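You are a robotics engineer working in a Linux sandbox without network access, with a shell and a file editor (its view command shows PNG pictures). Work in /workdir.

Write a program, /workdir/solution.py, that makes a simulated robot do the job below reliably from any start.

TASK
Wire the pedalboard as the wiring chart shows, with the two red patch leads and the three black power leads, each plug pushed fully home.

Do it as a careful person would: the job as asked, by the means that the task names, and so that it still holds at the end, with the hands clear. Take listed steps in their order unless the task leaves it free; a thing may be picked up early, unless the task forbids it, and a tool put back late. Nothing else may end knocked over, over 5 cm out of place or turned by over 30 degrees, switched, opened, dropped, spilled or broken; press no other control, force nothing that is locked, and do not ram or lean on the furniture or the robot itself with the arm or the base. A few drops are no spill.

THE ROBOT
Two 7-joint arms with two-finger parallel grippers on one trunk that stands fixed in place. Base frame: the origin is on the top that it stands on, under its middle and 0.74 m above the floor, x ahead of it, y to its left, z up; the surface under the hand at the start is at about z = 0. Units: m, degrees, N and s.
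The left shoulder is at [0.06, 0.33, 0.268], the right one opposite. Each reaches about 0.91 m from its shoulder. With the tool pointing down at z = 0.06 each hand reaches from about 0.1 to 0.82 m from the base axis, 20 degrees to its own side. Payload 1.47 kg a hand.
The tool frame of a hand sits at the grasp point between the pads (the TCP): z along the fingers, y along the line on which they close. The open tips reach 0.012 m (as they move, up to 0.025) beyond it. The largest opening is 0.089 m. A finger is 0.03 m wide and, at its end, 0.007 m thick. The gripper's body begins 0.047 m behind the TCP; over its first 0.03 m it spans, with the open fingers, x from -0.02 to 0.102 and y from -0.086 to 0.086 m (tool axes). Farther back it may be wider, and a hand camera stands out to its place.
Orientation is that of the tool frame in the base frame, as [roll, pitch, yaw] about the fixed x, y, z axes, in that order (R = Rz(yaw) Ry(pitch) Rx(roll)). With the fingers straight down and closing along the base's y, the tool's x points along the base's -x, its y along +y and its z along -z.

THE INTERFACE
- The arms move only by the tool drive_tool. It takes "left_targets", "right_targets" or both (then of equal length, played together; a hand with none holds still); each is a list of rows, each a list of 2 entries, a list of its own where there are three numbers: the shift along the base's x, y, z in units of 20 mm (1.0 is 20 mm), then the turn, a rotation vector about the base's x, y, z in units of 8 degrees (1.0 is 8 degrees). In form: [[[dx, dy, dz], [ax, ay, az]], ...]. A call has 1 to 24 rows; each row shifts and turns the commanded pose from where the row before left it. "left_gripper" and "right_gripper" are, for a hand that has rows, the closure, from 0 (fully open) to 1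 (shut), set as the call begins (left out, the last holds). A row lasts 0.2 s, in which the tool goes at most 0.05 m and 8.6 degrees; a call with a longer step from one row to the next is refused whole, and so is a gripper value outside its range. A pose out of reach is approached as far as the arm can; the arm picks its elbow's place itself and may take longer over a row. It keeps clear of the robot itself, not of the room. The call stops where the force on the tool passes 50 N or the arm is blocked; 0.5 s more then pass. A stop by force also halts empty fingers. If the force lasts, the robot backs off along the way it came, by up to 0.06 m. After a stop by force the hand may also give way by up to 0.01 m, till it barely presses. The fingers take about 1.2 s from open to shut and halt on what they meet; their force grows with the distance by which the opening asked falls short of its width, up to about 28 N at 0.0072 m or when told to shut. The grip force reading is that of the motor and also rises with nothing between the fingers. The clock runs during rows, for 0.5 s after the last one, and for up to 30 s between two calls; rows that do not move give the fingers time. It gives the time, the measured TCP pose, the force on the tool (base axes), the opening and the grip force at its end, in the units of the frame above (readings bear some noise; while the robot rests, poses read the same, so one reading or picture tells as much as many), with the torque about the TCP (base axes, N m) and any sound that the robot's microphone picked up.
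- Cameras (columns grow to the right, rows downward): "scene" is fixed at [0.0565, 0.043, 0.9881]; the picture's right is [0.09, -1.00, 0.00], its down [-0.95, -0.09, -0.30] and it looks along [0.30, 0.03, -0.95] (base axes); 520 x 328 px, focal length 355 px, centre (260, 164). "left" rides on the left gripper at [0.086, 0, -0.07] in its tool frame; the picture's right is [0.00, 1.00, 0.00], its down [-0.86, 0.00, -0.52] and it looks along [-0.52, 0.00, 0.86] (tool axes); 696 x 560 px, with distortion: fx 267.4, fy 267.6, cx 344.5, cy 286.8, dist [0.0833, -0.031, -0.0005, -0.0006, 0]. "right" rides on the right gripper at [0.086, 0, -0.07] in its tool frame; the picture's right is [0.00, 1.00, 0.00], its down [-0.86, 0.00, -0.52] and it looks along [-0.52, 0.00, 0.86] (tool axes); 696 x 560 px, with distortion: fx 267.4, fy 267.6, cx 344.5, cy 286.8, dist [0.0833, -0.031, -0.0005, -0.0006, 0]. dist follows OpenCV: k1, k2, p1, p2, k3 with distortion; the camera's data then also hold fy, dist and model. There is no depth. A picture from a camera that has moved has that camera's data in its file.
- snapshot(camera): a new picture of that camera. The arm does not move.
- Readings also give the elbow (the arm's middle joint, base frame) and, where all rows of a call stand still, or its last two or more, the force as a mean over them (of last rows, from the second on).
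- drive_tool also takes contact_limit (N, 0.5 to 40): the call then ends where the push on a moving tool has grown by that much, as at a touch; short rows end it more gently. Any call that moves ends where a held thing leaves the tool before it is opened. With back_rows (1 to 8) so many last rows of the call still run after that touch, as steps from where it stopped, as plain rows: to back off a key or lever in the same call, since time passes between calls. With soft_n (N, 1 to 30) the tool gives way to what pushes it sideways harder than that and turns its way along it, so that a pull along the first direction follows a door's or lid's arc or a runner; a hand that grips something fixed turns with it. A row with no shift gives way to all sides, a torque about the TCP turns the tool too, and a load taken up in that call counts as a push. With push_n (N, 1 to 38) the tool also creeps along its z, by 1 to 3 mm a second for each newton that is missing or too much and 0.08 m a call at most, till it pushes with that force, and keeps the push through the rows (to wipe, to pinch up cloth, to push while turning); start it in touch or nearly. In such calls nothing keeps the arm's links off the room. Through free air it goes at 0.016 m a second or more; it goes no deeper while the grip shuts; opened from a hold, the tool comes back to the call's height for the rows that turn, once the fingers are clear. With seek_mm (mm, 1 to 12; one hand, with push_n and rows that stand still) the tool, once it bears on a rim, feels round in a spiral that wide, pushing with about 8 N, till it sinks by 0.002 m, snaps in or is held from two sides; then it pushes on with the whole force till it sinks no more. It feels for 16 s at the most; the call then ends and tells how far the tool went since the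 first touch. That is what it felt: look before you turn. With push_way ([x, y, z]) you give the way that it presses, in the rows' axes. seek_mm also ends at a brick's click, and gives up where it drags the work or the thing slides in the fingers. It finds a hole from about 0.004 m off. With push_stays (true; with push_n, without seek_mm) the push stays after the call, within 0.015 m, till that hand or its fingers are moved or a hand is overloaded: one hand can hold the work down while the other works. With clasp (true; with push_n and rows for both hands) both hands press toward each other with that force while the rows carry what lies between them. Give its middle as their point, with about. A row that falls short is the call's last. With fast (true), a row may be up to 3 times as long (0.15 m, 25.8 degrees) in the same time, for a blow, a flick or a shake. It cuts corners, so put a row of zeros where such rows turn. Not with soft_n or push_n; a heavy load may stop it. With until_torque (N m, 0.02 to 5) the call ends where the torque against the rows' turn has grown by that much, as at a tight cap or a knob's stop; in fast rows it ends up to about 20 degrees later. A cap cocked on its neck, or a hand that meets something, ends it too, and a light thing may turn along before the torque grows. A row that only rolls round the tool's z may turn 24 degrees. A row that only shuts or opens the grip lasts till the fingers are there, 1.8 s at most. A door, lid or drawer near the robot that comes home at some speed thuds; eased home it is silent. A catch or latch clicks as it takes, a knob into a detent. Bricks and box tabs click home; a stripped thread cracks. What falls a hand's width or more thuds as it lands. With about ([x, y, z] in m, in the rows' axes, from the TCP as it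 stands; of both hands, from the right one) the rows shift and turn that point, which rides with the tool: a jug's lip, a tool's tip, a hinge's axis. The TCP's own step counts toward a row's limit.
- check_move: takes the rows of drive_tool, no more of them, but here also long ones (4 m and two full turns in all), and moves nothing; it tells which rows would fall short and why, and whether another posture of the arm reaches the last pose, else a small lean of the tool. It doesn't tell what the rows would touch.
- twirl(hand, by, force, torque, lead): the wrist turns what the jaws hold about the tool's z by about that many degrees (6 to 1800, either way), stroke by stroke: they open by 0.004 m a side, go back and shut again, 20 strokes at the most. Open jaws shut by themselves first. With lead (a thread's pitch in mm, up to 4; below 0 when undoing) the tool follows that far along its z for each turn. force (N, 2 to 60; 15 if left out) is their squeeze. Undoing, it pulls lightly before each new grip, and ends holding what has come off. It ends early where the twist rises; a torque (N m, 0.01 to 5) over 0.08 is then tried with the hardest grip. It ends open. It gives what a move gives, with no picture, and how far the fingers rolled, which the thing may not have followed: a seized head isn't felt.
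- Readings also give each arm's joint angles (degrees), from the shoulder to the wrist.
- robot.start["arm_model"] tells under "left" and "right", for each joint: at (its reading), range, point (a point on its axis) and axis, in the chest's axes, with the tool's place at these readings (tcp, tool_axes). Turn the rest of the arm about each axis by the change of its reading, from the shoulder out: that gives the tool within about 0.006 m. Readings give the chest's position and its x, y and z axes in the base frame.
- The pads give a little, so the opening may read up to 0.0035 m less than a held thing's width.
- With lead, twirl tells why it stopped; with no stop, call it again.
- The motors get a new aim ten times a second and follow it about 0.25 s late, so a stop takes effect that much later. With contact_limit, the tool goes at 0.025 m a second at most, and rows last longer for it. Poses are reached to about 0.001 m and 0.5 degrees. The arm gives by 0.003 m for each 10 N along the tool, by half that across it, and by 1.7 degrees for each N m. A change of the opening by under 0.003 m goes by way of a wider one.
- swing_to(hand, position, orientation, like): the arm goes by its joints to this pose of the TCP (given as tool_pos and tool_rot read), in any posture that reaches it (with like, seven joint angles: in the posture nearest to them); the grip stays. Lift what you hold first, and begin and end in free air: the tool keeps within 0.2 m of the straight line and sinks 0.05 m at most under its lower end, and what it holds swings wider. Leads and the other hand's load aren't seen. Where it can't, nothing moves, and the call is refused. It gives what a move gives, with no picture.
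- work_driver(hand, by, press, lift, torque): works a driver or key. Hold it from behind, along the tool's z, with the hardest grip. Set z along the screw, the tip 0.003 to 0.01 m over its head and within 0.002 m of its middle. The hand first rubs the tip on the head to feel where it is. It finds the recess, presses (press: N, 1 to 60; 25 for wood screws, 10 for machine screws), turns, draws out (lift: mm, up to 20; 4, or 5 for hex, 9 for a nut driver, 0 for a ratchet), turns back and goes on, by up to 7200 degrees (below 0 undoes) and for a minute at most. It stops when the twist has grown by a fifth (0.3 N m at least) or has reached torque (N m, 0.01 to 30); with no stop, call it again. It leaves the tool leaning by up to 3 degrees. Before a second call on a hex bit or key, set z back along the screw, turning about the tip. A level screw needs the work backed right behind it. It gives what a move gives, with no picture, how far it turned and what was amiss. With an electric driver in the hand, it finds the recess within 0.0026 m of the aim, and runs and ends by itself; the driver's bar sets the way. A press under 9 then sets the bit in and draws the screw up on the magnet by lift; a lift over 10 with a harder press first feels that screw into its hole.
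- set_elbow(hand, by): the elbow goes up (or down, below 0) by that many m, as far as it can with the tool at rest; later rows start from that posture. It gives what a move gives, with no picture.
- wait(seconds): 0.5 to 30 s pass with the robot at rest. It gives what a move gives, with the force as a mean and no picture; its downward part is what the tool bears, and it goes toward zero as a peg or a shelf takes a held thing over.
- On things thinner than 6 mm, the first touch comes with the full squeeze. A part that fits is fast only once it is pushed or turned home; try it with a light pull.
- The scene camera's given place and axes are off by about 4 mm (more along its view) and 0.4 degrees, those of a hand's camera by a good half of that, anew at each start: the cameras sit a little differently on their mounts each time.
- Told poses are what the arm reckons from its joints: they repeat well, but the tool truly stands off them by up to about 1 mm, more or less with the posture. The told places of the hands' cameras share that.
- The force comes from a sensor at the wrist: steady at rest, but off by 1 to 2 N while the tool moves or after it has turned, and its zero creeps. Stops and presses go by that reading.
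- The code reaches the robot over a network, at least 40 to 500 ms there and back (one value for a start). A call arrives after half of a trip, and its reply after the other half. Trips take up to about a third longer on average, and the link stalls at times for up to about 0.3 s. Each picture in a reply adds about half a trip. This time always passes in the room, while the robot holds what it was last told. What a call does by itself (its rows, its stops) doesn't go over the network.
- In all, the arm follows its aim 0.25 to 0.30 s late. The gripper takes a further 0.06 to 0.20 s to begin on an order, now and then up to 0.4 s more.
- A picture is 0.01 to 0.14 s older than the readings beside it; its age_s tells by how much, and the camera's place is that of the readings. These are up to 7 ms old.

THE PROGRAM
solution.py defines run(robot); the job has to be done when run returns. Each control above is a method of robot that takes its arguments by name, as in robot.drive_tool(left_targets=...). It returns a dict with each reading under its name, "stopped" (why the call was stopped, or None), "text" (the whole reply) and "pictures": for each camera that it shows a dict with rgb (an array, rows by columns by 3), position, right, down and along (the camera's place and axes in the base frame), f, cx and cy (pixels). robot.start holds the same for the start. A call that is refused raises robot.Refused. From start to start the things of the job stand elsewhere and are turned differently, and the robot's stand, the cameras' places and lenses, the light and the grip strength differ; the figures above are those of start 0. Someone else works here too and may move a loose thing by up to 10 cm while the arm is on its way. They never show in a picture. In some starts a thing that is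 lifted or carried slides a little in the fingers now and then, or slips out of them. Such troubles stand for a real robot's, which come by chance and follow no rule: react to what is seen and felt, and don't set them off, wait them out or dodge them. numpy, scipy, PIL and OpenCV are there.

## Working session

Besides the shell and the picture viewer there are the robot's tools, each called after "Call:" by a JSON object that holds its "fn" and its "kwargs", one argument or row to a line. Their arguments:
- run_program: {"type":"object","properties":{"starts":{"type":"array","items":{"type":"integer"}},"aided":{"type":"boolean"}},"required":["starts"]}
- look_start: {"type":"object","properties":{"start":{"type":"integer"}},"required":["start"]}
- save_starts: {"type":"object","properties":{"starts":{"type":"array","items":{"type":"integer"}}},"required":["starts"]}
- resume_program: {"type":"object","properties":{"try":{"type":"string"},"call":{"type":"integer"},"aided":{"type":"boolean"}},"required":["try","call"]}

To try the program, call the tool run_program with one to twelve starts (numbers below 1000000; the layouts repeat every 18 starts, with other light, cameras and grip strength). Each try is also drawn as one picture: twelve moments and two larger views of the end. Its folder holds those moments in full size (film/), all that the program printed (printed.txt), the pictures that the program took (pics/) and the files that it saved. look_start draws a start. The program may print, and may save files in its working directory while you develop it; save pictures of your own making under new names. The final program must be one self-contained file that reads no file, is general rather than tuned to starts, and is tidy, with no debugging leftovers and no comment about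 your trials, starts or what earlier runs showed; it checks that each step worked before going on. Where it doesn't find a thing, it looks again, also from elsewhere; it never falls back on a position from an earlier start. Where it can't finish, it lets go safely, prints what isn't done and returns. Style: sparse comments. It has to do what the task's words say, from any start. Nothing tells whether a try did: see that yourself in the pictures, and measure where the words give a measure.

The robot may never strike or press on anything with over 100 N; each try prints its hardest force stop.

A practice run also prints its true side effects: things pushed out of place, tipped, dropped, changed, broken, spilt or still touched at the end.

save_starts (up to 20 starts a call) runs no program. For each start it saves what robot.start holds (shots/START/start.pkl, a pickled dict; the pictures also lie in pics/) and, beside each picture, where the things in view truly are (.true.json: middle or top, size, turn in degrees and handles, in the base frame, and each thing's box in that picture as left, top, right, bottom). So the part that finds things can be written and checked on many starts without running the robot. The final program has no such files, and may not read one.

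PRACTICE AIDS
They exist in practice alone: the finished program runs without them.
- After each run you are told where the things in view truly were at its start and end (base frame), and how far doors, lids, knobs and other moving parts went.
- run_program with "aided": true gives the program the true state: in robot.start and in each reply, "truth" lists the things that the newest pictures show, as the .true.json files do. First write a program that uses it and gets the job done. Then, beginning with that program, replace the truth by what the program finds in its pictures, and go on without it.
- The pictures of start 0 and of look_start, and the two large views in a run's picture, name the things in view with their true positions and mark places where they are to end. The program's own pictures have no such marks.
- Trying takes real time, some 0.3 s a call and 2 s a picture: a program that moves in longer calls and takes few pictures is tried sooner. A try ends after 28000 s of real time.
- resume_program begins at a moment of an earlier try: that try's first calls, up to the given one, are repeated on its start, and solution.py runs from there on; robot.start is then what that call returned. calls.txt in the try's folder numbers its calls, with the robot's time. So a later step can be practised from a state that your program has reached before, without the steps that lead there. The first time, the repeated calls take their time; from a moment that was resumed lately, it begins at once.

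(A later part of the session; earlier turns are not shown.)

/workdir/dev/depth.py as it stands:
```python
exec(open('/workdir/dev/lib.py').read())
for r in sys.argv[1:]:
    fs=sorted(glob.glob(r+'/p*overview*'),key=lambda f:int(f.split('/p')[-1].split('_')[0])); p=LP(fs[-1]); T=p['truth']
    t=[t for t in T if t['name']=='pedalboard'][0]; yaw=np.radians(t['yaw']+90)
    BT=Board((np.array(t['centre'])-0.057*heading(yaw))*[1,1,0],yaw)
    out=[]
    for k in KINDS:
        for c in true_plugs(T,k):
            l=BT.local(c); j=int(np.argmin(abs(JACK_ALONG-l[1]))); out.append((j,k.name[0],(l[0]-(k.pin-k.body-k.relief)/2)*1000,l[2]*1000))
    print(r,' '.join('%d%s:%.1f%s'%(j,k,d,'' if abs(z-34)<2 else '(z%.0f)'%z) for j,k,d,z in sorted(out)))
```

Call:
{"fn": "run_program", "kwargs": {
  "starts": [91,96,98,102,103,90],
  "aided": true
}}

```text
start 91: the program ran to its end; ended at 718 s after 432 calls; force stops 0; side effects: none; picture: runs/022_start91/film.png
truly, at the start (base frame, m): red patch lead middle [0.349, -0.003, 0.004]; patch plug middle [0.341, 0.237, 0.007], turned 11.0 degrees; patch plug middle [0.325, -0.244, 0.007], turned 176.0 degrees; red patch lead middle [0.275, 0.081, 0.003]; patch plug middle [0.281, 0.323, 0.007], turned 12.0 degrees; patch plug middle [0.268, -0.161, 0.007], turned 159.0 degrees; black power lead middle [0.427, -0.077, 0.002]; power plug middle [0.369, 0.101, 0.005], turned 18.0 degrees; power plug middle [0.482, -0.255, 0.005], turned -162.0 degrees; black power lead middle [0.327, -0.037, 0.002]; power plug middle [0.306, 0.143, 0.005], turned 166.0 degrees; power plug middle [0.374, -0.217, 0.005], turned 5.0 degrees; black power lead middle [0.187, 0.073, 0.002]; power plug middle [0.171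, 0.26, 0.005], turned -175.0 degrees; power plug middle [0.205, -0.112, 0.005], turned 6.0 degrees; pedalboard middle [0.488, 0.039, 0.04], turned -85.0 degrees
truly, at the end (base frame, m): red patch lead middle [0.345, -0.027, 0.017]; patch plug middle [0.424, 0.11, 0.034], turned -80.0 degrees; patch plug middle [0.459, -0.183, 0.034], turned -84.0 degrees; red patch lead middle [0.325, 0.009, 0.017]; patch plug middle [0.418, 0.159, 0.034], turned -81.0 degrees; patch plug middle [0.451, -0.117, 0.034], turned -84.0 degrees; black power lead middle [0.344, 0.057, 0.021]; power plug middle [0.404, 0.19, 0.034], turned -81.0 degrees; power plug middle [0.427, -0.004, 0.034], turned 97.0 degrees; black power lead middle [0.34, -0.019, 0.016]; power plug middle [0.418, 0.076, 0.034], turned -83.0 degrees; power plug middle [0.435, -0.07, 0.034], turned 109.0 degrees; black power lead middle [0.341, -0.11, 0.02]; power plug middle [0.431, -0.037, 0.034], turned -85.0 degrees; power plug middle [0.445, -0.151, 0.034], turned 103.0 degrees
Trying again: the left hand didn't get there: stopped in row 8 (left hand): the force on the tool changed by as much as was asked; the commanded pose now lies on the row's line, as far along as the tool got
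Trying again: the lead caught or slipped: stopped in row 14 (left hand): the force on the tool changed by as much as was asked; the commanded pose now lies on the row's line, as far along as the tool got

start 96: the program ran to its end; ended at 719 s after 431 calls; force stops 0; side effects: none; picture: runs/022_start96/film.png
truly, at the start (base frame, m): red patch lead middle [0.38, -0.109, 0.003]; patch plug middle [0.328, 0.127, 0.007], turned 23.0 degrees; patch plug middle [0.432, -0.345, 0.007], turned -176.0 degrees; red patch lead middle [0.285, 0.057, 0.003]; patch plug middle [0.294, 0.299, 0.007], turned 8.0 degrees; patch plug middle [0.274, -0.185, 0.007], turned 163.0 degrees; black power lead middle [0.399, 0.02, 0.003]; power plug middle [0.395, 0.206, 0.005], turned 0.0 degrees; power plug middle [0.386, -0.165, 0.006], turned -168.0 degrees; black power lead middle [0.374, 0.097, 0.003]; power plug middle [0.337, 0.28, 0.005], turned -171.0 degrees; power plug middle [0.423, -0.083, 0.006], turned 9.0 degrees; black power lead middle [0.221, -0.043, 0.002]; power plug middle [0.208, 0.143, 0.005], turned -176.0 degrees; power plug middle [0.237, -0.229, 0.005], turned 5.0 degrees; cream control knob middle [0.398, 0.378, 0.01], turned -90.0 degrees
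truly, at the end (base frame, m): red patch lead middle [0.348, -0.088, 0.015]; patch plug middle [0.439, 0.076, 0.034], turned -89.0 degrees; patch plug middle [0.441, -0.219, 0.034], turned 91.0 degrees; red patch lead middle [0.339, -0.038, 0.018]; patch plug middle [0.439, 0.125, 0.034], turned 89.0 degrees; patch plug middle [0.441, -0.153, 0.034], turned 92.0 degrees; black power lead middle [0.362, 0.038, 0.019]; power plug middle [0.428, 0.158, 0.034], turned 85.0 degrees; power plug middle [0.429, -0.037, 0.034], turned 89.0 degrees; black power lead middle [0.355, -0.084, 0.025]; power plug middle [0.43, -0.071, 0.034], turned 90.0 degrees; power plug middle [0.431, -0.186, 0.034], turned 90.0 degrees; black power lead middle [0.34, -0.047, 0.017]; power plug middle [0.429, 0.043, 0.034], turned 88.0 degrees; power plug middle [0.43, -0.104, 0.034], turned 92.0 degrees
Trying again: the right hand didn't get there: stopped in row 8 (right hand): the force on the tool changed by as much as was asked; the commanded pose now lies on the row's line, as far along as the tool got
Trying again: the right hand didn't get there: None

start 98: the program ran to its end; ended at 640 s after 404 calls; force stops 0; side effects: none; picture: runs/022_start98/film.png
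truly, at the start (base frame, m): red patch lead middle [0.356, -0.109, 0.003]; patch plug middle [0.337, 0.133, 0.007], turned 12.0 degrees; patch plug middle [0.375, -0.35, 0.007], turned 177.0 degrees; red patch lead middle [0.26, 0.062, 0.003]; patch plug middle [0.246, 0.303, 0.007], turned 13.0 degrees; patch plug middle [0.273, -0.18, 0.007], turned 169.0 degrees; black power lead middle [0.373, 0.003, 0.002]; power plug middle [0.372, 0.189, 0.005], turned 179.0 degrees; power plug middle [0.374, -0.184, 0.005], turned 3.0 degrees; black power lead middle [0.299, -0.024, 0.002]; power plug middle [0.286, 0.162, 0.005], turned -176.0 degrees; power plug middle [0.313, -0.21, 0.005], turned 5.0 degrees; black power lead middle [0.186, -0.006, 0.002]; power plug middle [0.23, 0.175, 0.005], turned 166.0 degrees; power plug middle [0.145, -0.188, 0.005], turned -13.0 degrees; wiring chart middle [0.661, 0.02, 0.191], turned -90.0 degrees
truly, at the end (base frame, m): red patch lead middle [0.317, 0.014, 0.016]; patch plug middle [0.441, 0.153, 0.034], turned -96.0 degrees; patch plug middle [0.406, -0.14, 0.034], turned 86.0 degrees; red patch lead middle [0.32, 0.076, 0.019]; patch plug middle [0.447, 0.202, 0.034], turned 81.0 degrees; patch plug middle [0.414, -0.074, 0.034], turned 84.0 degrees; black power lead middle [0.318, -0.014, 0.019]; power plug middle [0.413, 0.009, 0.034], turned 77.0 degrees; power plug middle [0.399, -0.106, 0.034], turned 83.0 degrees; black power lead middle [0.326, 0.04, 0.019]; power plug middle [0.427, 0.121, 0.034], turned -92.0 degrees; power plug middle [0.409, -0.024, 0.034], turned 84.0 degrees; black power lead middle [0.34, 0.146, 0.021]; power plug middle [0.441, 0.235, 0.034], turned 83.0 degrees; power plug middle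 [0.417, 0.041, 0.034], turned 84.0 degrees

start 102: the program ran to its end; ended at 762 s after 491 calls; force stops 0; side effects: none; picture: runs/022_start102/film.png
truly, at the start (base frame, m): red patch lead middle [0.263, 0.08, 0.003]; patch plug middle [0.439, 0.247, 0.007], turned -38.0 degrees; patch plug middle [0.087, -0.086, 0.007], turned 126.0 degrees; red patch lead middle [0.29, 0.191, 0.003]; patch plug middle [0.461, 0.362, 0.007], turned -35.0 degrees; patch plug middle [0.117, 0.021, 0.007], turned 120.0 degrees; black power lead middle [0.327, 0.078, 0.002]; power plug middle [0.456, 0.213, 0.005], turned 136.0 degrees; power plug middle [0.198, -0.057, 0.005], turned -43.0 degrees; black power lead middle [0.325, 0.173, 0.002]; power plug middle [0.456, 0.307, 0.005], turned 135.0 degrees; power plug middle [0.196, 0.039, 0.005], turned -44.0 degrees; black power lead middle [0.238, 0.248, 0.002]; power plug middle [0.353, 0.395, 0.005], turned 142.0 degrees; power plug middle [0.125, 0.099, 0.005], turned -37.0 degrees; wiring chart middle [0.558, -0.097, 0.191], turned -133.0 degrees
truly, at the end (base frame, m): red patch lead middle [0.299, 0.114, 0.016]; patch plug middle [0.474, 0.133, 0.034], turned 35.0 degrees; patch plug middle [0.279, -0.065, 0.034], turned -136.0 degrees; red patch lead middle [0.261, 0.07, 0.018]; patch plug middle [0.44, 0.098, 0.034], turned -133.0 degrees; patch plug middle [0.233, -0.112, 0.034], turned 53.0 degrees; black power lead middle [0.349, 0.144, 0.019]; power plug middle [0.489, 0.164, 0.033], turned 30.0 degrees; power plug middle [0.352, 0.025, 0.034], turned -157.0 degrees; black power lead middle [0.294, 0.09, 0.015]; power plug middle [0.409, 0.082, 0.035], turned 50.0 degrees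; power plug middle [0.306, -0.023, 0.034], turned -137.0 degrees; black power lead middle [0.217, 0.027, 0.021]; power plug middle [0.329, 0.001, 0.034], turned 59.0 degrees; power plug middle [0.249, -0.081, 0.034], turned 44.0 degrees
Trying again: the right hand didn't get there: stopped in row 6 (right hand): the force on the tool changed by as much as was asked; the commanded pose now lies on the row's line, as far along as the tool got
Trying again: the lead caught or slipped: stopped in row 8 (right hand): the force on the tool changed by as much as was asked; the commanded pose now lies on the row's line, as far along as the tool got

start 103: the program ran to its end; ended at 601 s after 386 calls; force stops 0; side effects: none; picture: runs/022_start103/film.png
truly, at the start (base frame, m): red patch lead middle [0.339, 0.027, 0.003]; patch plug middle [0.336, 0.269, 0.007], turned 8.0 degrees; patch plug middle [0.343, -0.215, 0.007], turned 174.0 degrees; red patch lead middle [0.275, 0.052, 0.003]; patch plug middle [0.28, 0.294, 0.007], turned 9.0 degrees; patch plug middle [0.268, -0.19, 0.007], turned 164.0 degrees; black power lead middle [0.376, -0.009, 0.002]; power plug middle [0.376, 0.177, 0.005], turned 179.0 degrees; power plug middle [0.375, -0.196, 0.005], turned 0.0 degrees; black power lead middle [0.296, 0.019, 0.002]; power plug middle [0.289, 0.206, 0.005], turned -178.0 degrees; power plug middle [0.304, -0.167, 0.005], turned 3.0 degrees; black power lead middle [0.238, -0.078, 0.002]; power plug middle [0.244, 0.108, 0.005], turned 178.0 degrees; power plug middle [0.236, -0.265, 0.005], turned -1.0 degrees; pedalboard middle [0.485, -0.019, 0.039], turned -86.0 degrees
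truly, at the end (base frame, m): red patch lead middle [0.317, -0.03, 0.016]; patch plug middle [0.415, 0.113, 0.034], turned 90.0 degrees; patch plug middle [0.44, -0.163, 0.034], turned -86.0 degrees; red patch lead middle [0.326, -0.085, 0.019]; patch plug middle [0.42, 0.065, 0.034], turned 93.0 degrees; patch plug middle [0.446, -0.229, 0.034], turned -86.0 degrees; black power lead middle [0.324, 0.039, 0.015]; power plug middle [0.402, 0.145, 0.034], turned -82.0 degrees; power plug middle [0.419, -0.05, 0.034], turned -87.0 degrees; black power lead middle [0.325, -0.053, 0.015]; power plug middle [0.412, 0.031, 0.034], turned 93.0 degrees; power plug middle [0.425, -0.116, 0.034], turned 100.0 degrees; black power lead middle [0.33, -0.151, 0.02]; power plug middle [0.422, -0.083, 0.034], turned 95.0 degrees; power plug middle [0.432, -0.197, 0.034], turned -84.0 degrees
Trying again: the left hand didn't get there: stopped in row 8 (left hand): the force on the tool changed by as much as was asked; the commanded pose now lies on the row's line, as far along as the tool got

start 90: the program ran to its end; ended at 613 s after 391 calls; force stops 0; side effects: none; picture: runs/022_start90/film.png
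truly, at the start (base frame, m): red patch lead middle [0.338, 0.01, 0.003]; patch plug middle [0.338, 0.252, 0.007], turned 7.0 degrees; patch plug middle [0.338, -0.232, 0.007], turned 174.0 degrees; red patch lead middle [0.24, 0.107, 0.003]; patch plug middle [0.21, 0.347, 0.007], turned 17.0 degrees; patch plug middle [0.268, -0.133, 0.007], turned 172.0 degrees; black power lead middle [0.367, 0.033, 0.002]; power plug middle [0.369, 0.22, 0.005], turned 179.0 degrees; power plug middle [0.365, -0.154, 0.005], turned 0.0 degrees; black power lead middle [0.297, -0.014, 0.002]; power plug middle [0.292, 0.173, 0.005], turned -179.0 degrees; power plug middle [0.303, -0.201, 0.005], turned 2.0 degrees; black power lead middle [0.196, -0.007, 0.002]; power plug middle [0.165, 0.177, 0.005], turned -171.0 degrees; power plug middle [0.23, -0.191, 0.005], turned 11.0 degrees; cream control knob middle [0.398, 0.378, 0.01], turned -90.0 degrees
truly, at the end (base frame, m): red patch lead middle [0.33, 0.023, 0.015]; patch plug middle [0.448, 0.154, 0.034], turned 85.0 degrees; patch plug middle [0.434, -0.123, 0.034], turned 89.0 degrees; red patch lead middle [0.331, -0.035, 0.019]; patch plug middle [0.445, 0.106, 0.034], turned 84.0 degrees; patch plug middle [0.43, -0.189, 0.034], turned 94.0 degrees; black power lead middle [0.336, 0.004, 0.017]; power plug middle [0.433, 0.073, 0.034], turned -92.0 degrees; power plug middle [0.426, -0.074, 0.034], turned -95.0 degrees; black power lead middle [0.346, 0.09, 0.019]; power plug middle [0.439, 0.188, 0.034], turned -88.0 degrees; power plug middle [0.429, -0.008, 0.034], turned 90.0 degrees; black power lead middle [0.327, -0.096, 0.02]; power plug middle [0.428, -0.041, 0.034], turned 91.0 degrees; power plug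 middle [0.422, -0.155, 0.034], turned 87.0 degrees
Trying again: a finger came down on something
```

```bash
cd /workdir && python dev/depth.py runs/022_*; for r in 91 96 102 103 90; do echo == $r; grep -n -B6 SETBACK runs/022_start$r/log.txt | cut -c1-230; done
```

```text
runs/022_start102 1b:-4.0 2r:-0.6 3r:0.1 4b:-2.5 6b:-2.5 7b:-1.8 8b:-1.1 9r:1.5 10b:-0.4 11r:2.2
runs/022_start103 1b:-1.3 2r:0.9 3r:1.7 4b:-1.3 6b:-1.3 7b:-1.2 8b:-1.1 9r:1.7 10b:-1.2 11r:1.9
runs/022_start90 1b:-2.1 2r:0.6 3r:0.2 4b:-2.1 6b:-1.9 7b:-1.1 8b:-1.4 9r:1.2 10b:-1.1 11r:0.6
runs/022_start91 1b:-0.6 2r:1.5 3r:1.5 4b:-0.6 6b:-1.4 7b:-1.4 8b:-1.5 9r:0.7 10b:-1.4 11r:0.6
runs/022_start96 1b:-3.0 2r:-0.0 3r:-0.0 4b:-2.0 6b:-2.0 7b:-1.0 8b:-1.0 9r:2.0 10b:-0.0 11r:2.0
runs/022_start98 1b:-1.4 2r:0.5 3r:0.6 4b:-1.4 6b:-1.6 7b:-1.7 8b:-1.6 9r:1.4 10b:-1.6 11r:1.5
== 91
147-   [97] 183.9s pick_up~ l [299.6, 145.5, 159.9] [169.1, -0.1, -85.2] J[24,-21,8,148,11,62,-59] F[-1.7, 2.3, 4.6] g21.6 
148-   [98] check ['left_targets'] 'every row is in reach'
149-   [99] 185.5s come_down l [299.6, 146.0, 48.8] [168.6, 0.2, -84.7] J[25,-4,9,155,12,39,-61] F[-1.5, 1.9, 4.2] g21.6 
150-   [100] 186.9s come_down l [299.6, 145.8, 32.5] [168.7, 0.1, -84.7] J[25,-1,9,155,13,35,-61] F[-0.1, 0.0, 0.3] g21.6 
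151-   [101] 187.7s come_down l [300.1, 145.7, 29.1] [168.8, 0.1, -85.2] J[25,0,10,155,12,35,-62] F[-0.1, 0.1, 0.0] g21.6 
152-   [102] 190.0s come_down l [315.4, 146.7, 29.9] [171.1, 0.0, -84.7] J[24,0,9,155,10,32,-60] F[0.1, 0.1, 0.3] g21.6 stopped in row 8 (left hand): the force on the tool changed by as much as was asked; the commanded pose now li
153:SETBACK the left hand didn't get there: stopped in row 8 (left hand): the force on the tool changed by as much as was asked; the commanded pose now lies on the row's line, as far along as the tool got
--
638-   [379] 618.6s come_down l [225.1, 97.9, 47.1] [-179.9, 0.0, -68.2] J[52,-13,2,166,1,27,-14] F[-2.4, 2.5, 5.4] g22.0 
639-   [380] 620.1s come_down l [225.3, 97.2, 29.5] [-179.8, 0.0, -68.2] J[52,-8,3,166,1,22,-14] F[-0.2, 0.2, 0.3] g22.0 
640-   [381] 620.9s come_down l [225.6, 97.5, 26.7] [-179.8, 0.0, -68.2] J[52,-7,3,166,1,21,-14] F[-0.1, 0.1, -0.1] g22.0 
641-   [382] 622.1s come_down l [225.6, 97.6, 26.7] [179.7, -0.3, -68.2] J[52,-8,2,167,2,21,-15] F[-0.2, 0.0, 0.2] g10.8 
642-   [383] 626.4s carry l [234.6, 76.1, 110.0] [179.7, -0.3, -68.2] J[52,-21,3,159,2,42,-14] F[0.0, -0.1, -0.1] g10.8 
643-   [384] 636.1s carry l [408.6, -52.0, 127.1] [179.7, 8.8, -161.5] J[53,14,-3,118,-11,46,-104] F[1.7, -1.9, -4.7] g10.8 stopped in row 14 (left hand): the force on the tool changed by as much as was asked; the commanded pose n
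644:SETBACK the lead caught or slipped: stopped in row 14 (left hand): the force on the tool changed by as much as was asked; the commanded pose now lies on the row's line, as far along as the tool got
== 96
209-   [125] 223.0s pick_up~ r [338.9, -126.0, 159.6] [-168.9, -0.1, 126.2] J[35,-10,1,138,0,63,-90] F[0.1, 0.1, 0.1] g22.3 
210-   [126] check ['right_targets'] 'every row is in reach'
211-   [127] 224.6s come_down r [338.3, -125.7, 49.6] [-168.7, 0.2, 125.7] J[35,4,2,144,0,43,-89] F[-0.2, 0.3, 0.2] g22.3 
212-   [128] 226.1s come_down r [338.6, -125.8, 31.8] [-168.8, 0.2, 125.6] J[35,7,2,145,0,40,-89] F[0.1, -0.1, 0.0] g22.3 
213-   [129] 226.9s come_down r [338.7, -126.2, 29.4] [-169.3, 0.0, 126.2] J[34,7,2,145,0,39,-90] F[-0.2, 0.1, 0.4] g22.3 
214-   [130] 229.5s come_down r [352.9, -115.7, 29.3] [-178.6, -0.2, 126.2] J[34,5,2,150,0,26,-90] F[-0.1, 0.2, 2.4] g22.3 stopped in row 8 (right hand): the force on the tool changed by as much as was asked; the commanded pose no
215:SETBACK the right hand didn't get there: stopped in row 8 (right hand): the force on the tool changed by as much as was asked; the commanded pose now lies on the row's line, as far along as the tool got
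--
274-   [163] 281.1s push_home r [427.6, -37.0, 54.8] [-179.8, -0.5, -179.4] J[32,16,7,128,-3,36,-140] F[-17.9, -1.1, 3.9] g10.8 
275-push [ 2.9  0.5 -0.9] [-18.1  -1.1   3.8]
276-   [164] 282.0s push_home r [427.7, -37.0, 54.8] [-179.8, -0.6, -179.3] J[31,17,7,128,-3,37,-140] F[-21.9, -1.6, 4.0] g10.8 
277-push [ 3.   0.5 -0.9] [-22.1  -1.6   3.9]
278-   [165] 282.9s push_home r [427.7, -37.1, 55.0] [-180.0, -0.3, -179.5] J[31,16,7,128,-3,36,-140] F[-2.9, 3.4, -4.9] g10.8 
279-   [166] 285.4s insert r [408.2, -38.3, 56.6] [179.8, 0.5, -179.8] J[32,13,8,132,-4,34,-138] F[0.1, 0.1, 0.0] g10.8 
280:SETBACK the right hand didn't get there: None
== 102
51-   [36] 69.5s pick_up~ r [195.1, -49.7, 160.2] [164.1, -0.1, 47.9] J[69,-21,5,149,-15,59,34] F[4.0, -0.8, -2.8] g21.7 
52-   [37] check ['right_targets'] 'every row is in reach'
53-   [38] 71.0s come_down r [194.3, -50.3, 50.1] [164.0, 0.0, 47.9] J[65,-4,6,155,-24,38,43] F[3.8, -1.0, -2.5] g21.7 
54-   [39] 72.4s come_down r [195.7, -50.4, 33.0] [164.1, 0.0, 47.9] J[64,-1,6,155,-26,34,46] F[0.4, 0.4, 0.4] g21.7 
55-   [40] 73.2s come_down r [195.8, -50.4, 30.5] [164.1, -0.1, 47.9] J[64,0,6,155,-27,34,46] F[-0.2, -0.1, 0.7] g21.7 
56-   [41] 74.9s come_down r [185.7, -39.4, 31.2] [170.6, -0.1, 47.8] J[64,-1,6,157,-18,29,38] F[-0.1, 0.1, -0.3] g21.7 stopped in row 6 (right hand): the force on the tool changed by as much as was asked; the commanded pose now l
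57:SETBACK the right hand didn't get there: stopped in row 6 (right hand): the force on the tool changed by as much as was asked; the commanded pose now lies on the row's line, as far along as the tool got
--
272-   [165] 286.8s come_down r [311.1, 164.2, 49.6] [-168.7, 0.0, -116.0] J[30,39,43,105,-46,55,-147] F[-3.5, 0.9, 2.5] g22.0 
273-   [166] 288.1s come_down r [311.3, 164.1, 32.3] [-168.7, 0.0, -116.0] J[31,41,42,105,-48,54,-146] F[0.0, -0.2, 0.1] g22.0 
274-   [167] 288.9s come_down r [311.0, 164.3, 28.9] [-168.7, 0.0, -116.0] J[31,41,41,105,-48,54,-146] F[0.2, -0.1, 0.0] g22.0 
275-   [168] 291.1s come_down r [296.2, 171.6, 26.7] [180.0, -0.1, -116.1] J[24,44,46,106,-42,49,-152] F[1.4, -0.3, 0.7] g22.0 
276-   [169] 292.5s come_down r [296.3, 171.5, 26.6] [-179.9, -0.1, -116.1] J[24,44,46,106,-42,49,-152] F[0.3, 0.2, 0.1] g10.6 
277-   [170] 297.0s carry r [291.3, 149.2, 109.4] [-179.3, -22.8, -116.6] J[33,48,47,80,-28,89,-161] F[2.6, 0.7, -1.2] g10.6 stopped in row 8 (right hand): the force on the tool changed by as much as was asked; the commanded pose 
278:SETBACK the lead caught or slipped: stopped in row 8 (right hand): the force on the tool changed by as much as was asked; the commanded pose now lies on the row's line, as far along as the tool got
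== 103
165-   [100] 152.0s pick_up~ l [295.1, 201.3, 160.3] [169.1, 0.1, -84.8] J[7,-29,17,153,14,66,-71] F[-0.4, 0.3, 0.7] g21.6 
166-   [101] check ['left_targets'] 'every row is in reach'
167-   [102] 153.6s come_down l [296.0, 201.1, 48.6] [168.8, 0.0, -85.4] J[7,-10,19,161,14,40,-71] F[-1.1, -0.4, 0.6] g21.6 
168-   [103] 155.1s come_down l [295.4, 200.7, 31.7] [168.8, 0.0, -84.9] J[7,-7,19,161,14,36,-71] F[-0.1, 0.3, 0.5] g21.6 
169-   [104] 156.0s come_down l [295.9, 200.7, 29.7] [168.8, 0.0, -84.9] J[7,-6,19,161,14,35,-70] F[0.0, 0.1, 0.2] g21.6 
170-   [105] 158.2s come_down l [312.7, 201.6, 31.3] [170.0, -0.1, -84.9] J[7,-4,18,159,12,34,-70] F[-1.0, 0.7, 1.9] g22.0 stopped in row 8 (left hand): the force on the tool changed by as much as was asked; the commanded pose now
171:SETBACK the left hand didn't get there: stopped in row 8 (left hand): the force on the tool changed by as much as was asked; the commanded pose now lies on the row's line, as far along as the tool got
== 90
103-options [(np.float64(0.47), 'left', [19, -23, 0, 152, 0, 52, -85], -83)]
104-   [66] 96.8s pick_up~ l [367.2, 225.8, 160.7] [180.0, -0.1, -103.4] J[19,-24,0,152,0,52,-85] F[0.9, 1.1, -1.7] g22.0 
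105-   [67] check ['left_targets'] 'every row is in reach'
106-   [68] 98.3s come_down l [367.1, 224.8, 45.7] [179.9, 0.0, -103.4] J[19,-5,0,158,0,27,-85] F[0.6, 1.3, -1.5] g22.0 
107-   [69] 99.8s come_down l [368.3, 225.6, 29.4] [180.0, -0.1, -103.4] J[19,-1,0,159,0,23,-85] F[0.7, -0.6, 1.1] g22.0 
108-   [70] 100.7s come_down l [368.7, 225.2, 28.1] [180.0, -0.1, -103.5] J[19,-1,0,158,0,22,-85] F[2.1, -0.6, 3.9] g21.6 
109:SETBACK a finger came down on something
```

```bash
cd /workdir && sed -n 200,330p runs/022_start96/log.txt | cut -c1-200; cat src/50_arms.py
```

```text
hindrances [0.0, 0.0, 0.0, 0.31]
plan [('black', [-108, -118, -57, 232], (1, 6)), ('black', [-92, 254, -215, -77], (4, 8)), ('red', [-144, 306, -171, -160], (2, 9)), ('black', [-232, 159, -208, -212], (7, 10))] 0.45 [0.0, 0.0, 0.0, 0
MOVE black 6 [-108. -118.]
options [(np.float64(0.93), 'left', [-2, 32, 65, 108, -21, 57, -161], 53), (np.float64(0.6), 'right', [36, -10, 0, 138, 0, 63, -91], 53)]
   [122] 218.5s park~ l [229.4, 310.1, 520.3] [-179.8, 0.0, -151.3] J[8,-42,-1,100,0,122,-144] F[-0.1, -0.3, -0.3] g22.0 
   [123] 220.8s look_down~ r [378.7, -187.7, 142.1] [-179.8, -13.1, 127.4] J[18,-13,-1,145,15,53,-120] F[0.1, 0.0, 0.5] g22.3 
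   [124] snapshot right look_closely
hover [1.  1.4 0. ] -1.5 0.93 back 0.019 open 0.022 entry 0 roll -11 risk 0.49 tilt 0.0
options [(np.float64(1.39), 'left', [-2, 32, 65, 108, -21, 58, -163], 55), (np.float64(0.31), 'right', [36, -10, 0, 138, 0, 63, -90], 55)]
   [125] 223.0s pick_up~ r [338.9, -126.0, 159.6] [-168.9, -0.1, 126.2] J[35,-10,1,138,0,63,-90] F[0.1, 0.1, 0.1] g22.3 
   [126] check ['right_targets'] 'every row is in reach'
   [127] 224.6s come_down r [338.3, -125.7, 49.6] [-168.7, 0.2, 125.7] J[35,4,2,144,0,43,-89] F[-0.2, 0.3, 0.2] g22.3 
   [128] 226.1s come_down r [338.6, -125.8, 31.8] [-168.8, 0.2, 125.6] J[35,7,2,145,0,40,-89] F[0.1, -0.1, 0.0] g22.3 
   [129] 226.9s come_down r [338.7, -126.2, 29.4] [-169.3, 0.0, 126.2] J[34,7,2,145,0,39,-90] F[-0.2, 0.1, 0.4] g22.3 
   [130] 229.5s come_down r [352.9, -115.7, 29.3] [-178.6, -0.2, 126.2] J[34,5,2,150,0,26,-90] F[-0.1, 0.2, 2.4] g22.3 stopped in row 8 (right hand): the force on the tool changed by as much as was as
SETBACK the right hand didn't get there: stopped in row 8 (right hand): the force on the tool changed by as much as was asked; the commanded pose now lies on the row's line, as far along as the tool g
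   [131] 230.6s let_go r [352.0, -116.0, 29.0] [-178.5, -0.2, 126.2] J[34,5,2,150,0,26,-90] F[0.3, 0.2, 1.0] g28.4 
   [132] 231.7s let_go r [352.3, -115.8, 58.9] [-178.7, -0.2, 126.2] J[34,0,2,150,0,32,-90] F[0.1, 0.1, -0.1] g28.4 
   [133] 233.0s overview r [351.7, -116.7, 159.2] [-178.7, -0.2, 126.2] J[34,-15,2,144,1,52,-91] F[-0.1, 0.2, -0.3] g22.3 
   [134] 235.1s overview~ r [435.9, -14.8, 240.4] [-179.8, -25.2, -179.1] J[35,21,-2,86,14,94,-150] F[-0.1, -0.4, 0.1] g22.3 
   [135] snapshot right overview
lead red 4.2 (None, [-145.0, 305.0], 87, 0.87) (None, [-171.0, -160.0], -92, 0.93)
lead black 2.1 (None, [-208.0, -212.0], -89, 0.97) (None, [-232.0, 159.0], 95, 0.96)
lead black 2.0 (None, [-216.0, -76.0], -75, 0.78) (None, [-92.0, 256.0], 78, 0.95)
lead black 12.9 (None, [-93.0, -113.0], -55, 0.88) (None, [-64.0, 238.0], 72, 0.92)
hindrances [0.0, 0.0, 0.05999999865889549, 0.23999999463558197]
plan [('black', [-93, -113, -64, 238], (1, 6)), ('black', [-216, -76, -92, 256], (4, 8)), ('red', [-145, 305, -171, -160], (2, 9)), ('black', [-208, -212, -232, 159], (7, 10))] 0.32 [0.0, 0.0, 0.0, 0.
MOVE black 6 [ -93. -113.]
options [(np.float64(1.04), 'left', [17, 30, 49, 100, -25, 62, -160], 55), (np.float64(0.32), 'right', [32, -17, 0, 146, 0, 51, -94], 55)]
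   [136] 242.6s look_down~ r [390.9, -183.8, 142.9] [-179.8, -13.0, 125.9] J[19,-10,-1,143,15,53,-118] F[-0.2, 0.3, 0.0] g22.3 
   [137] snapshot right look_closely
hover [ 0.7 -1.   0. ] 2.0 0.92 back 0.019 open 0.022 entry 25 roll 0 risk 0.44 tilt 0.0
options [(np.float64(0.97), 'left', [21, 28, 43, 100, -21, 61, -161], 53), (np.float64(0.31), 'right', [31, -17, 0, 146, 0, 51, -97], 53)]
   [138] 244.5s pick_up~ r [364.1, -144.7, 160.5] [179.9, 0.2, 127.8] J[31,-17,0,146,0,51,-96] F[-0.1, -0.2, -0.2] g22.3 
   [139] check ['right_targets'] 'every row is in reach'
   [140] 246.2s come_down r [364.5, -144.8, 45.3] [-179.7, -0.3, 128.2] J[31,0,0,152,0,28,-97] F[-0.1, -0.1, 0.0] g22.3 
   [141] 247.7s come_down r [364.3, -144.7, 28.7] [-179.8, -0.3, 128.2] J[31,4,0,152,0,24,-97] F[-0.1, -0.1, 0.2] g22.3 
   [142] 248.5s come_down r [364.1, -144.9, 26.0] [-179.8, -0.3, 128.2] J[31,4,0,152,0,24,-97] F[-0.1, -0.1, 0.0] g22.3 
   [143] 250.4s come_down r [348.7, -125.4, 25.9] [179.9, 0.2, 128.2] J[33,4,2,153,-1,23,-92] F[0.4, -0.2, 0.0] g22.3 
   [144] 252.1s come_down r [348.7, -125.5, 25.9] [179.9, 0.2, 128.2] J[33,4,2,153,-1,23,-92] F[0.2, -0.1, 0.0] g10.8 
   [145] 256.4s carry r [333.4, -107.0, 109.7] [180.0, 0.2, 128.2] J[35,-11,4,150,1,41,-90] F[0.1, -0.1, -0.5] g10.8 
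   [146] 262.5s carry r [423.4, -8.2, 129.4] [179.8, 9.9, -179.5] J[36,6,7,129,-12,38,-128] F[-0.5, -0.1, -0.2] g10.8 
   [147] snapshot right sight_jack
jacks 6 [0, 1, 2, 4, 5, 6, 7, 8, 9, 10] [-0.   0.8  0. ] -0.23
   [148] 267.9s carry r [399.5, -38.0, 55.2] [180.0, -0.3, -179.8] J[33,13,7,133,-3,34,-138] F[0.2, 0.1, 0.1] g10.8 
push [-25.2  -0.4  -0.5] [0. 0. 0.]
   [149] 268.8s push_home r [403.5, -37.3, 55.6] [180.0, -0.3, -179.8] J[33,13,7,132,-3,35,-138] F[-0.2, -0.1, -0.1] g10.8 
push [-21.2   0.3  -0.1] [-0.4 -0.2 -0.2]
   [150] 269.7s push_home r [407.3, -37.6, 55.6] [180.0, -0.3, -179.8] J[33,14,7,132,-3,35,-138] F[0.2, -0.1, 0.0] g10.8 
push [-17.4   0.   -0.1] [-0.  -0.2 -0.1]
   [151] 270.6s push_home r [411.7, -37.7, 55.1] [180.0, -0.3, -179.8] J[32,14,7,131,-3,35,-139] F[0.2, 0.0, 0.0] g10.8 
push [-13.   -0.1  -0.6] [-0.  -0.1 -0.1]
   [152] 271.4s push_home r [414.3, -37.7, 55.3] [180.0, -0.3, -179.8] J[32,15,7,130,-3,35,-139] F[0.1, 0.0, -0.1] g10.8 
push [-10.4  -0.1  -0.4] [-0.1 -0.1 -0.2]
   [153] 272.3s push_home r [415.7, -37.6, 55.8] [179.9, -0.2, -179.8] J[32,15,7,130,-3,35,-139] F[0.0, 0.0, 0.1] g10.8 
push [-9.  -0.   0.1] [-0.2 -0.1  0. ]
   [154] 273.2s push_home r [418.2, -37.6, 55.9] [180.0, -0.2, -179.8] J[32,15,7,130,-3,36,-139] F[-0.1, 0.1, 0.1] g10.8 
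push [-6.5 -0.1  0.2] [-0.3  0.   0. ]
   [155] 274.1s push_home r [419.3, -38.1, 55.7] [180.0, -0.3, -179.8] J[32,15,7,130,-3,36,-139] F[-0.2, -0.1, -0.1] g10.8 
push [-5.4 -0.6 -0. ] [-0.4 -0.2 -0.2]
   [156] 275.0s push_home r [423.0, -38.2, 55.2] [180.0, -0.3, -179.8] J[32,16,7,129,-3,36,-139] F[0.0, 0.3, 0.1] g10.8 
push [-1.7 -0.7 -0.5] [-0.2  0.2  0. ]
   [157] 275.8s push_home r [425.3, -38.0, 55.0] [180.0, -0.3, -179.8] J[32,16,7,129,-3,36,-140] F[-0.1, 0.4, 0.0] g10.8 
push [ 0.6 -0.5 -0.7] [-0.3  0.3 -0.1]
   [158] 276.7s push_home r [426.1, -37.4, 54.9] [179.9, -0.5, -179.7] J[32,16,7,128,-3,36,-140] F[-1.6, 2.0, -2.2] g10.8 
push [ 1.4  0.1 -0.8] [-1.8  1.9 -2.3]
   [159] 277.6s push_home r [427.6, -37.0, 54.9] [180.0, -0.5, -179.7] J[32,16,7,128,-3,36,-140] F[-2.7, 1.1, -1.4] g10.8 
push [ 2.9  0.5 -0.8] [-2.9  1.  -1.5]
   [160] 278.4s push_home r [427.6, -37.0, 54.8] [-180.0, -0.4, -179.6] J[32,16,7,128,-3,36,-140] F[-7.2, -0.4, 2.3] g10.8 
push [ 2.9  0.5 -0.9] [-7.4 -0.5  2.2]
   [161] 279.3s push_home r [427.6, -37.0, 54.8] [-179.9, -0.4, -179.5] J[32,16,7,128,-3,36,-140] F[-11.5, -1.1, 2.5] g10.8 
push [ 2.9  0.5 -0.9] [-11.7  -1.1   2.4]
   [162] 280.2s push_home r [427.6, -37.0, 54.8] [-179.9, -0.4, -179.5] J[32,16,7,128,-3,36,-140] F[-16.0, -2.6, 4.9] g10.8 
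push [ 2.9  0.5 -0.9] [-16.2  -2.6   4.8]
   [163] 281.1s push_home r [427.6, -37.0, 54.8] [-179.8, -0.5, -179.4] J[32,16,7,128,-3,36,-140] F[-17.9, -1.1, 3.9] g10.8 
push [ 2.9  0.5 -0.9] [-18.1  -1.1   3.8]
   [164] 282.0s push_home r [427.7, -37.0, 54.8] [-179.8, -0.6, -179.3] J[31,17,7,128,-3,37,-140] F[-21.9, -1.6, 4.0] g10.8 
push [ 3.   0.5 -0.9] [-22.1  -1.6   3.9]
   [165] 282.9s push_home r [427.7, -37.1, 55.0] [-180.0, -0.3, -179.5] J[31,16,7,128,-3,36,-140] F[-2.9, 3.4, -4.9] g10.8 
   [166] 285.4s insert r [408.2, -38.3, 56.6] [179.8, 0.5, -179.8] J[32,13,8,132,-4,34,-138] F[0.1, 0.1, 0.0] g10.8 
SETBACK the right hand didn't get there: None
   [167] 290.8s recover r [348.6, -45.2, 46.1] [179.8, -0.1, 128.3] J[37,8,8,142,-2,30,-82] F[0.5, 0.2, 0.4] g10.8 
   [168] 292.2s recover r [348.5, -45.5, 27.1] [179.8, -0.1, 128.2] J[41,11,4,143,-2,26,-82] F[0.0, 0.2, 0.3] g10.8 
   [169] 293.9s let_go r [348.4, -45.4, 27.2] [179.8, -0.1, 128.3] J[41,11,4,143,-2,26,-82] F[0.0, 0.0, 0.0] g16.9 
   [170] 295.0s let_go r [348.0, -45.6, 56.9] [179.8, -0.1, 128.3] J[40,6,4,142,-1,32,-83] F[-0.1, -0.2, -0.4] g16.9 
   [171] 296.3s overview r [348.0, -46.1, 160.8] [179.6, -0.1, 128.3] J[40,-8,5,137,1,50,-84] F[-0.1, -0.1, -0.2] g21.6 
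   [172] 298.5s overview~ r [436.7, -13.1, 240.0] [180.0, -25.1, -179.5] J[36,22,-3,86,14,94,-150] F[-0.3, -0.5, -0.2] g21.6 
   [173] snapshot right overview
lead red 4.0 (None, [-171.0, -160.0], -92, 0.94) (None, [-145.0, 306.0], 87, 0.89)
lead black 2.2 (None, [-232.0, 159.0], 94, 0.98) (None, [-208.0, -212.0], -87, 0.97)
lead black 2.1 (None, [-216.0, -77.0], -75, 0.78) (None, [-92.0, 255.0], 78, 0.95)
lead black 33.1 (None, [-69.0, 245.0], 82, 0.93) (None, [-88.0, -30.0], -55, 0.93)
hindrances [0.0, 0.0, 0.02, 0.0]
plan [('black', [-69, 245, -88, -30], (1, 6)), ('black', [-216, -77, -92, 255], (4, 8)), ('red', [-171, -160, -145, 306], (2, 9)), ('black', [-232, 159, -208, -212], (7, 10))] 0.04 [0.0, 0.0, 0.0, 0.0
MOVE black 6 [-88. -30.]
options [(np.float64(1.77), 'left', [-18, 16, 73, 122, -19, 55, -169], 55), (np.float64(0.29), 'right', [45, -6, 0, 135, 0, 50, -81], 55)]
   [174] 305.4s look_down~ r [395.1, -99.2, 142.5] [179.9, -13.1, 125.3] J[36,-4,-7,137,16,50,-108] F[0.0, 0.4, 0.0] g21.6 
   [175] snapshot right look_closely
hover [ 0.5 -0.   0. ] -1.0 1.0 back 0.019 open 0.022 entry 0 roll 0 risk 0.0 tilt 0.0
options [(np.float64(1.86), 'left', [-18, 16, 73, 122, -19, 55, -170], 56), (np.float64(0.3), 'right', [45, -6, 0, 135, 0, 50, -80], 56)]
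   [176] 307.6s pick_up~ r [352.7, -39.8, 159.9] [-179.9, 0.1, 124.6] J[42,-6,3,135,0,51,-80] F[0.0, -0.1, 0.0] g21.6 
   [177] check ['right_targets'] 'every row is in reach'
   [178] 309.2s come_down r [353.7, -40.7, 46.1] [-180.0, 0.0, 124.5] J[41,9,4,141,-1,30,-79] F[0.1, 0.0, 0.0] g21.6 
   [179] 310.7s come_down r [353.2, -40.7, 29.7] [-180.0, 0.0, 124.6] J[41,11,4,141,-2,27,-79] F[-0.1, -0.1, 0.1] g21.6 
   [180] 311.6s come_down r [353.5, -40.3, 25.9] [180.0, 0.0, 124.5] J[41,12,4,141,-2,27,-79] F[0.1, 0.1, 0.3] g21.6 
   [181] 313.1s come_down r [353.6, -40.3, 26.2] [179.9, 0.0, 124.6] J[41,12,4,141,-2,27,-79] F[0.1, -0.1, 0.2] g10.8 
   [182] 317.5s carry r [339.7, -20.9, 110.5] [180.0, 0.0, 124.6] J[42,0,6,138,0,42,-77] F[0.1, 0.1, -0.8] g10.8 
   [183] 321.6s carry r [423.4, -8.8, 130.2] [-179.8, 10.1, -179.7] J[38,6,6,129,-12,38,-127] F[-0.4, -0.1, -0.2] g10.8 
   [184] snapshot right sight_jack
jacks 6 [0, 1, 2, 4, 5, 6, 7, 8, 9, 10] [-0.3  1.1  0. ] -0.18
   [185] 326.8s carry r [407.2, -38.1, 55.5] [-180.0, 0.0, -179.8] J[39,14,1,132,0,34,-140] F[-0.3, -0.3, 0.3] g10.8 
push [-17.1  -0.6  -0.2] [0. 0. 0.]
   [186] 327.6s push_home r [411.0, -37.2, 56.0] [-180.0, 0.0, -179.7] J[39,14,1,131,0,35,-140] F[-0.3, 0.1, 0.2] g10.8 
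push [-13.3   0.2   0.3] [ 0.   0.4 -0.1]
   [187] 328.5s push_home r [412.5, -37.6, 55.9] [-180.0, 0.0, -179.7] J[38,14,1,131,0,35,-140] F[-0.1, -0.1, 0.2] g10.8 
push [-11.8  -0.2   0.2] [ 0.2  0.2 -0.1]
   [188] 329.4s push_home r [414.8, -37.5, 55.6] [-180.0, 0.0, -179.8] J[38,14,1,131,0,35,-140] F[-0.2, -0.2, 0.4] g10.8 
push [-9.5 -0.1 -0.1] [0.1 0.1 0.1]
   [189] 330.3s push_home r [416.7, -37.3, 56.1] [179.9, 0.0, -179.7] J[38,15,1,130,0,35,-141] F[-1.2, 0.7, -0.1] g10.8 
push [-7.6  0.1  0.4] [-0.9  1.  -0.4]
   [190] 331.2s push_home r [417.9, -37.2, 56.0] [179.9, 0.0, -179.6] J[38,15,1,130,0,35,-141] F[-2.5, 1.4, 0.5] g10.8 
push [-6.4  0.2  0.3] [-2.2  1.7  0.2]
   [191] 332.0s push_home r [419.3, -36.8, 56.0] [180.0, -0.1, -179.7] J[38,15,1,130,0,36,-141] F[-5.1, -0.4, 2.1] g10.8 
push [-5.   0.6  0.3] [-4.8 -0.1  1.8]
   [192] 332.9s push_home r [420.0, -37.2, 56.2] [-179.9, -0.2, -179.6] J[38,15,1,129,0,36,-141] F[-7.4, -0.3, 2.9] g10.8 
push [-4.3  0.2  0.5] [-7.1  0.   2.6]
   [193] 333.8s push_home r [420.6, -37.1, 56.4] [-179.8, -0.5, -179.5] J[38,15,1,129,0,36,-141] F[-9.8, -0.1, 2.5] g10.8 
push [-3.7  0.3  0.7] [-9.5  0.3  2.2]
   [194] 334.7s push_home r [421.4, -36.8, 56.3] [-179.7, -0.6, -179.5] J[38,16,1,129,0,36,-141] F[-12.1, -1.3, 3.9] g10.8 
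push [-2.9  0.6  0.6] [-11.8  -0.9   3.6]
   [195] 335.5s push_home r [421.8, -36.8, 56.4] [-179.7, -0.8, -179.4] J[38,16,1,128,0,37,-142] F[-13.6, -0.2, 2.6] g10.8 
class Arms:
    """Moves the hands through waypoints and keeps track of what they were told."""
    FULL_GAP = 0.0888

    def __init__(self, robot):
        self.robot = robot
        self.reading = robot.start
        self.sounds = ""
        self.chains = {hand: Chain(robot.start, hand) for hand in HANDS}
        self.aim = {hand: self._measured(hand, 0.0) for hand in HANDS}
        self.camera_shift = {hand: np.zeros(3) for hand in HANDS}

    def _measured(self, hand, near):
        turned = Rotation.from_euler("xyz", self.reading[f"{hand}_tool_rot"], degrees=True)
        yaw, pitch, roll = (turned * Rotation.from_euler("y", -np.pi)).as_euler("ZYX")
        return Pose(np.array(self.reading[f"{hand}_tool_pos"], float), near + wrap(yaw - near), -pitch, roll)

    def pose(self, hand):
        return self._measured(hand, self.aim[hand].yaw)

    def force(self, hand):
        return np.array(self.reading[f"{hand}_wrist_force"], float)

    def gap(self, hand):
        return self.reading[f"{hand}_finger_gap"]

    def heard(self, sound):
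        """Whether there was such a sound since this was last asked."""
        was, self.sounds = sound in self.sounds, self.sounds.replace(sound, "")
        return was

    @staticmethod
    def _rows(course):
        return [[((b.place - a.place) / 0.02).tolist(),
                 ((b.rotation() * a.rotation().inv()).as_rotvec(degrees=True) / 8).tolist()]
                for a, b in zip(course, course[1:])]

    def can_follow(self, hand, waypoints):
        rows = self._rows(course_through([self.aim[hand], *waypoints], 0.4, 1.0))
        return "fall short" not in self.robot.check_move(**{f"{hand}_targets": rows[:24]})["text"]

    def move(self, hand, *waypoints, gap=None, step=0.04, rest=0, loaded=False, **options):
        """Plays waypoints. Returns False if the hand was stopped or fell short."""
        course = course_through([self.aim[hand], *waypoints], step) + [waypoints[-1]] * rest
        if gap is not None:
            options[f"{hand}_gripper"] = float(np.clip(1 - gap / self.FULL_GAP, 0, 1))
        for first in range(0, len(course) - 1, 24):
            part = course[first:first + 25]
            self.reading = self.robot.drive_tool(**{f"{hand}_targets": self._rows(part)}, **options)
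            self.sounds += " ".join(line for line in self.reading["text"].splitlines() if line.startswith("heard"))
            error = self._measured(hand, part[-1].yaw).numbers() - part[-1].numbers()
            failed = self.reading["stopped"] or np.linalg.norm(error / [1, 1, 1, 8, 8, 8]) > 0.008
            # Under load the hand gives way while its command stands; a free hand's command goes on from near where it is.
            share = 1 if failed or "push_n" in options else 0 if loaded else 0.3
            self.aim[hand] = Pose.of(part[-1].numbers() + share * error)
            if failed:
                return False
        return True

    def grip(self, hand, gap):
        return self.move(hand, self.aim[hand], gap=gap, loaded=True)

    def swing(self, hand, pose, joints):
        """The robot's search for a way may fail by chance, so it is asked several times."""
        for _ in range(4):
            try:
                self.reading = self.robot.swing_to(hand=hand, position=pose.place.tolist(), like=np.degrees(joints).tolist(),
                                                   orientation=pose.rotation().as_euler("xyz", degrees=True).tolist())
            except self.robot.Refused as refusal:
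                note("REFUSED", hand, np.round(pose.numbers(), 2), np.degrees(joints).round(), refusal)
                continue
            self.aim[hand] = self._measured(hand, pose.yaw)
            if abs(np.degrees(joints) - self.reading[f"{hand}_joint angles"]).max() > 15: note("POSTURE", np.degrees(joints).round(), self.reading[f"{hand}_joint angles"])
            return not self.reading["stopped"]
        return False

    def look(self, hand):
        return View(self.robot.snapshot(camera=hand)["pictures"][hand], self.gap(hand), self.camera_shift[hand])
```

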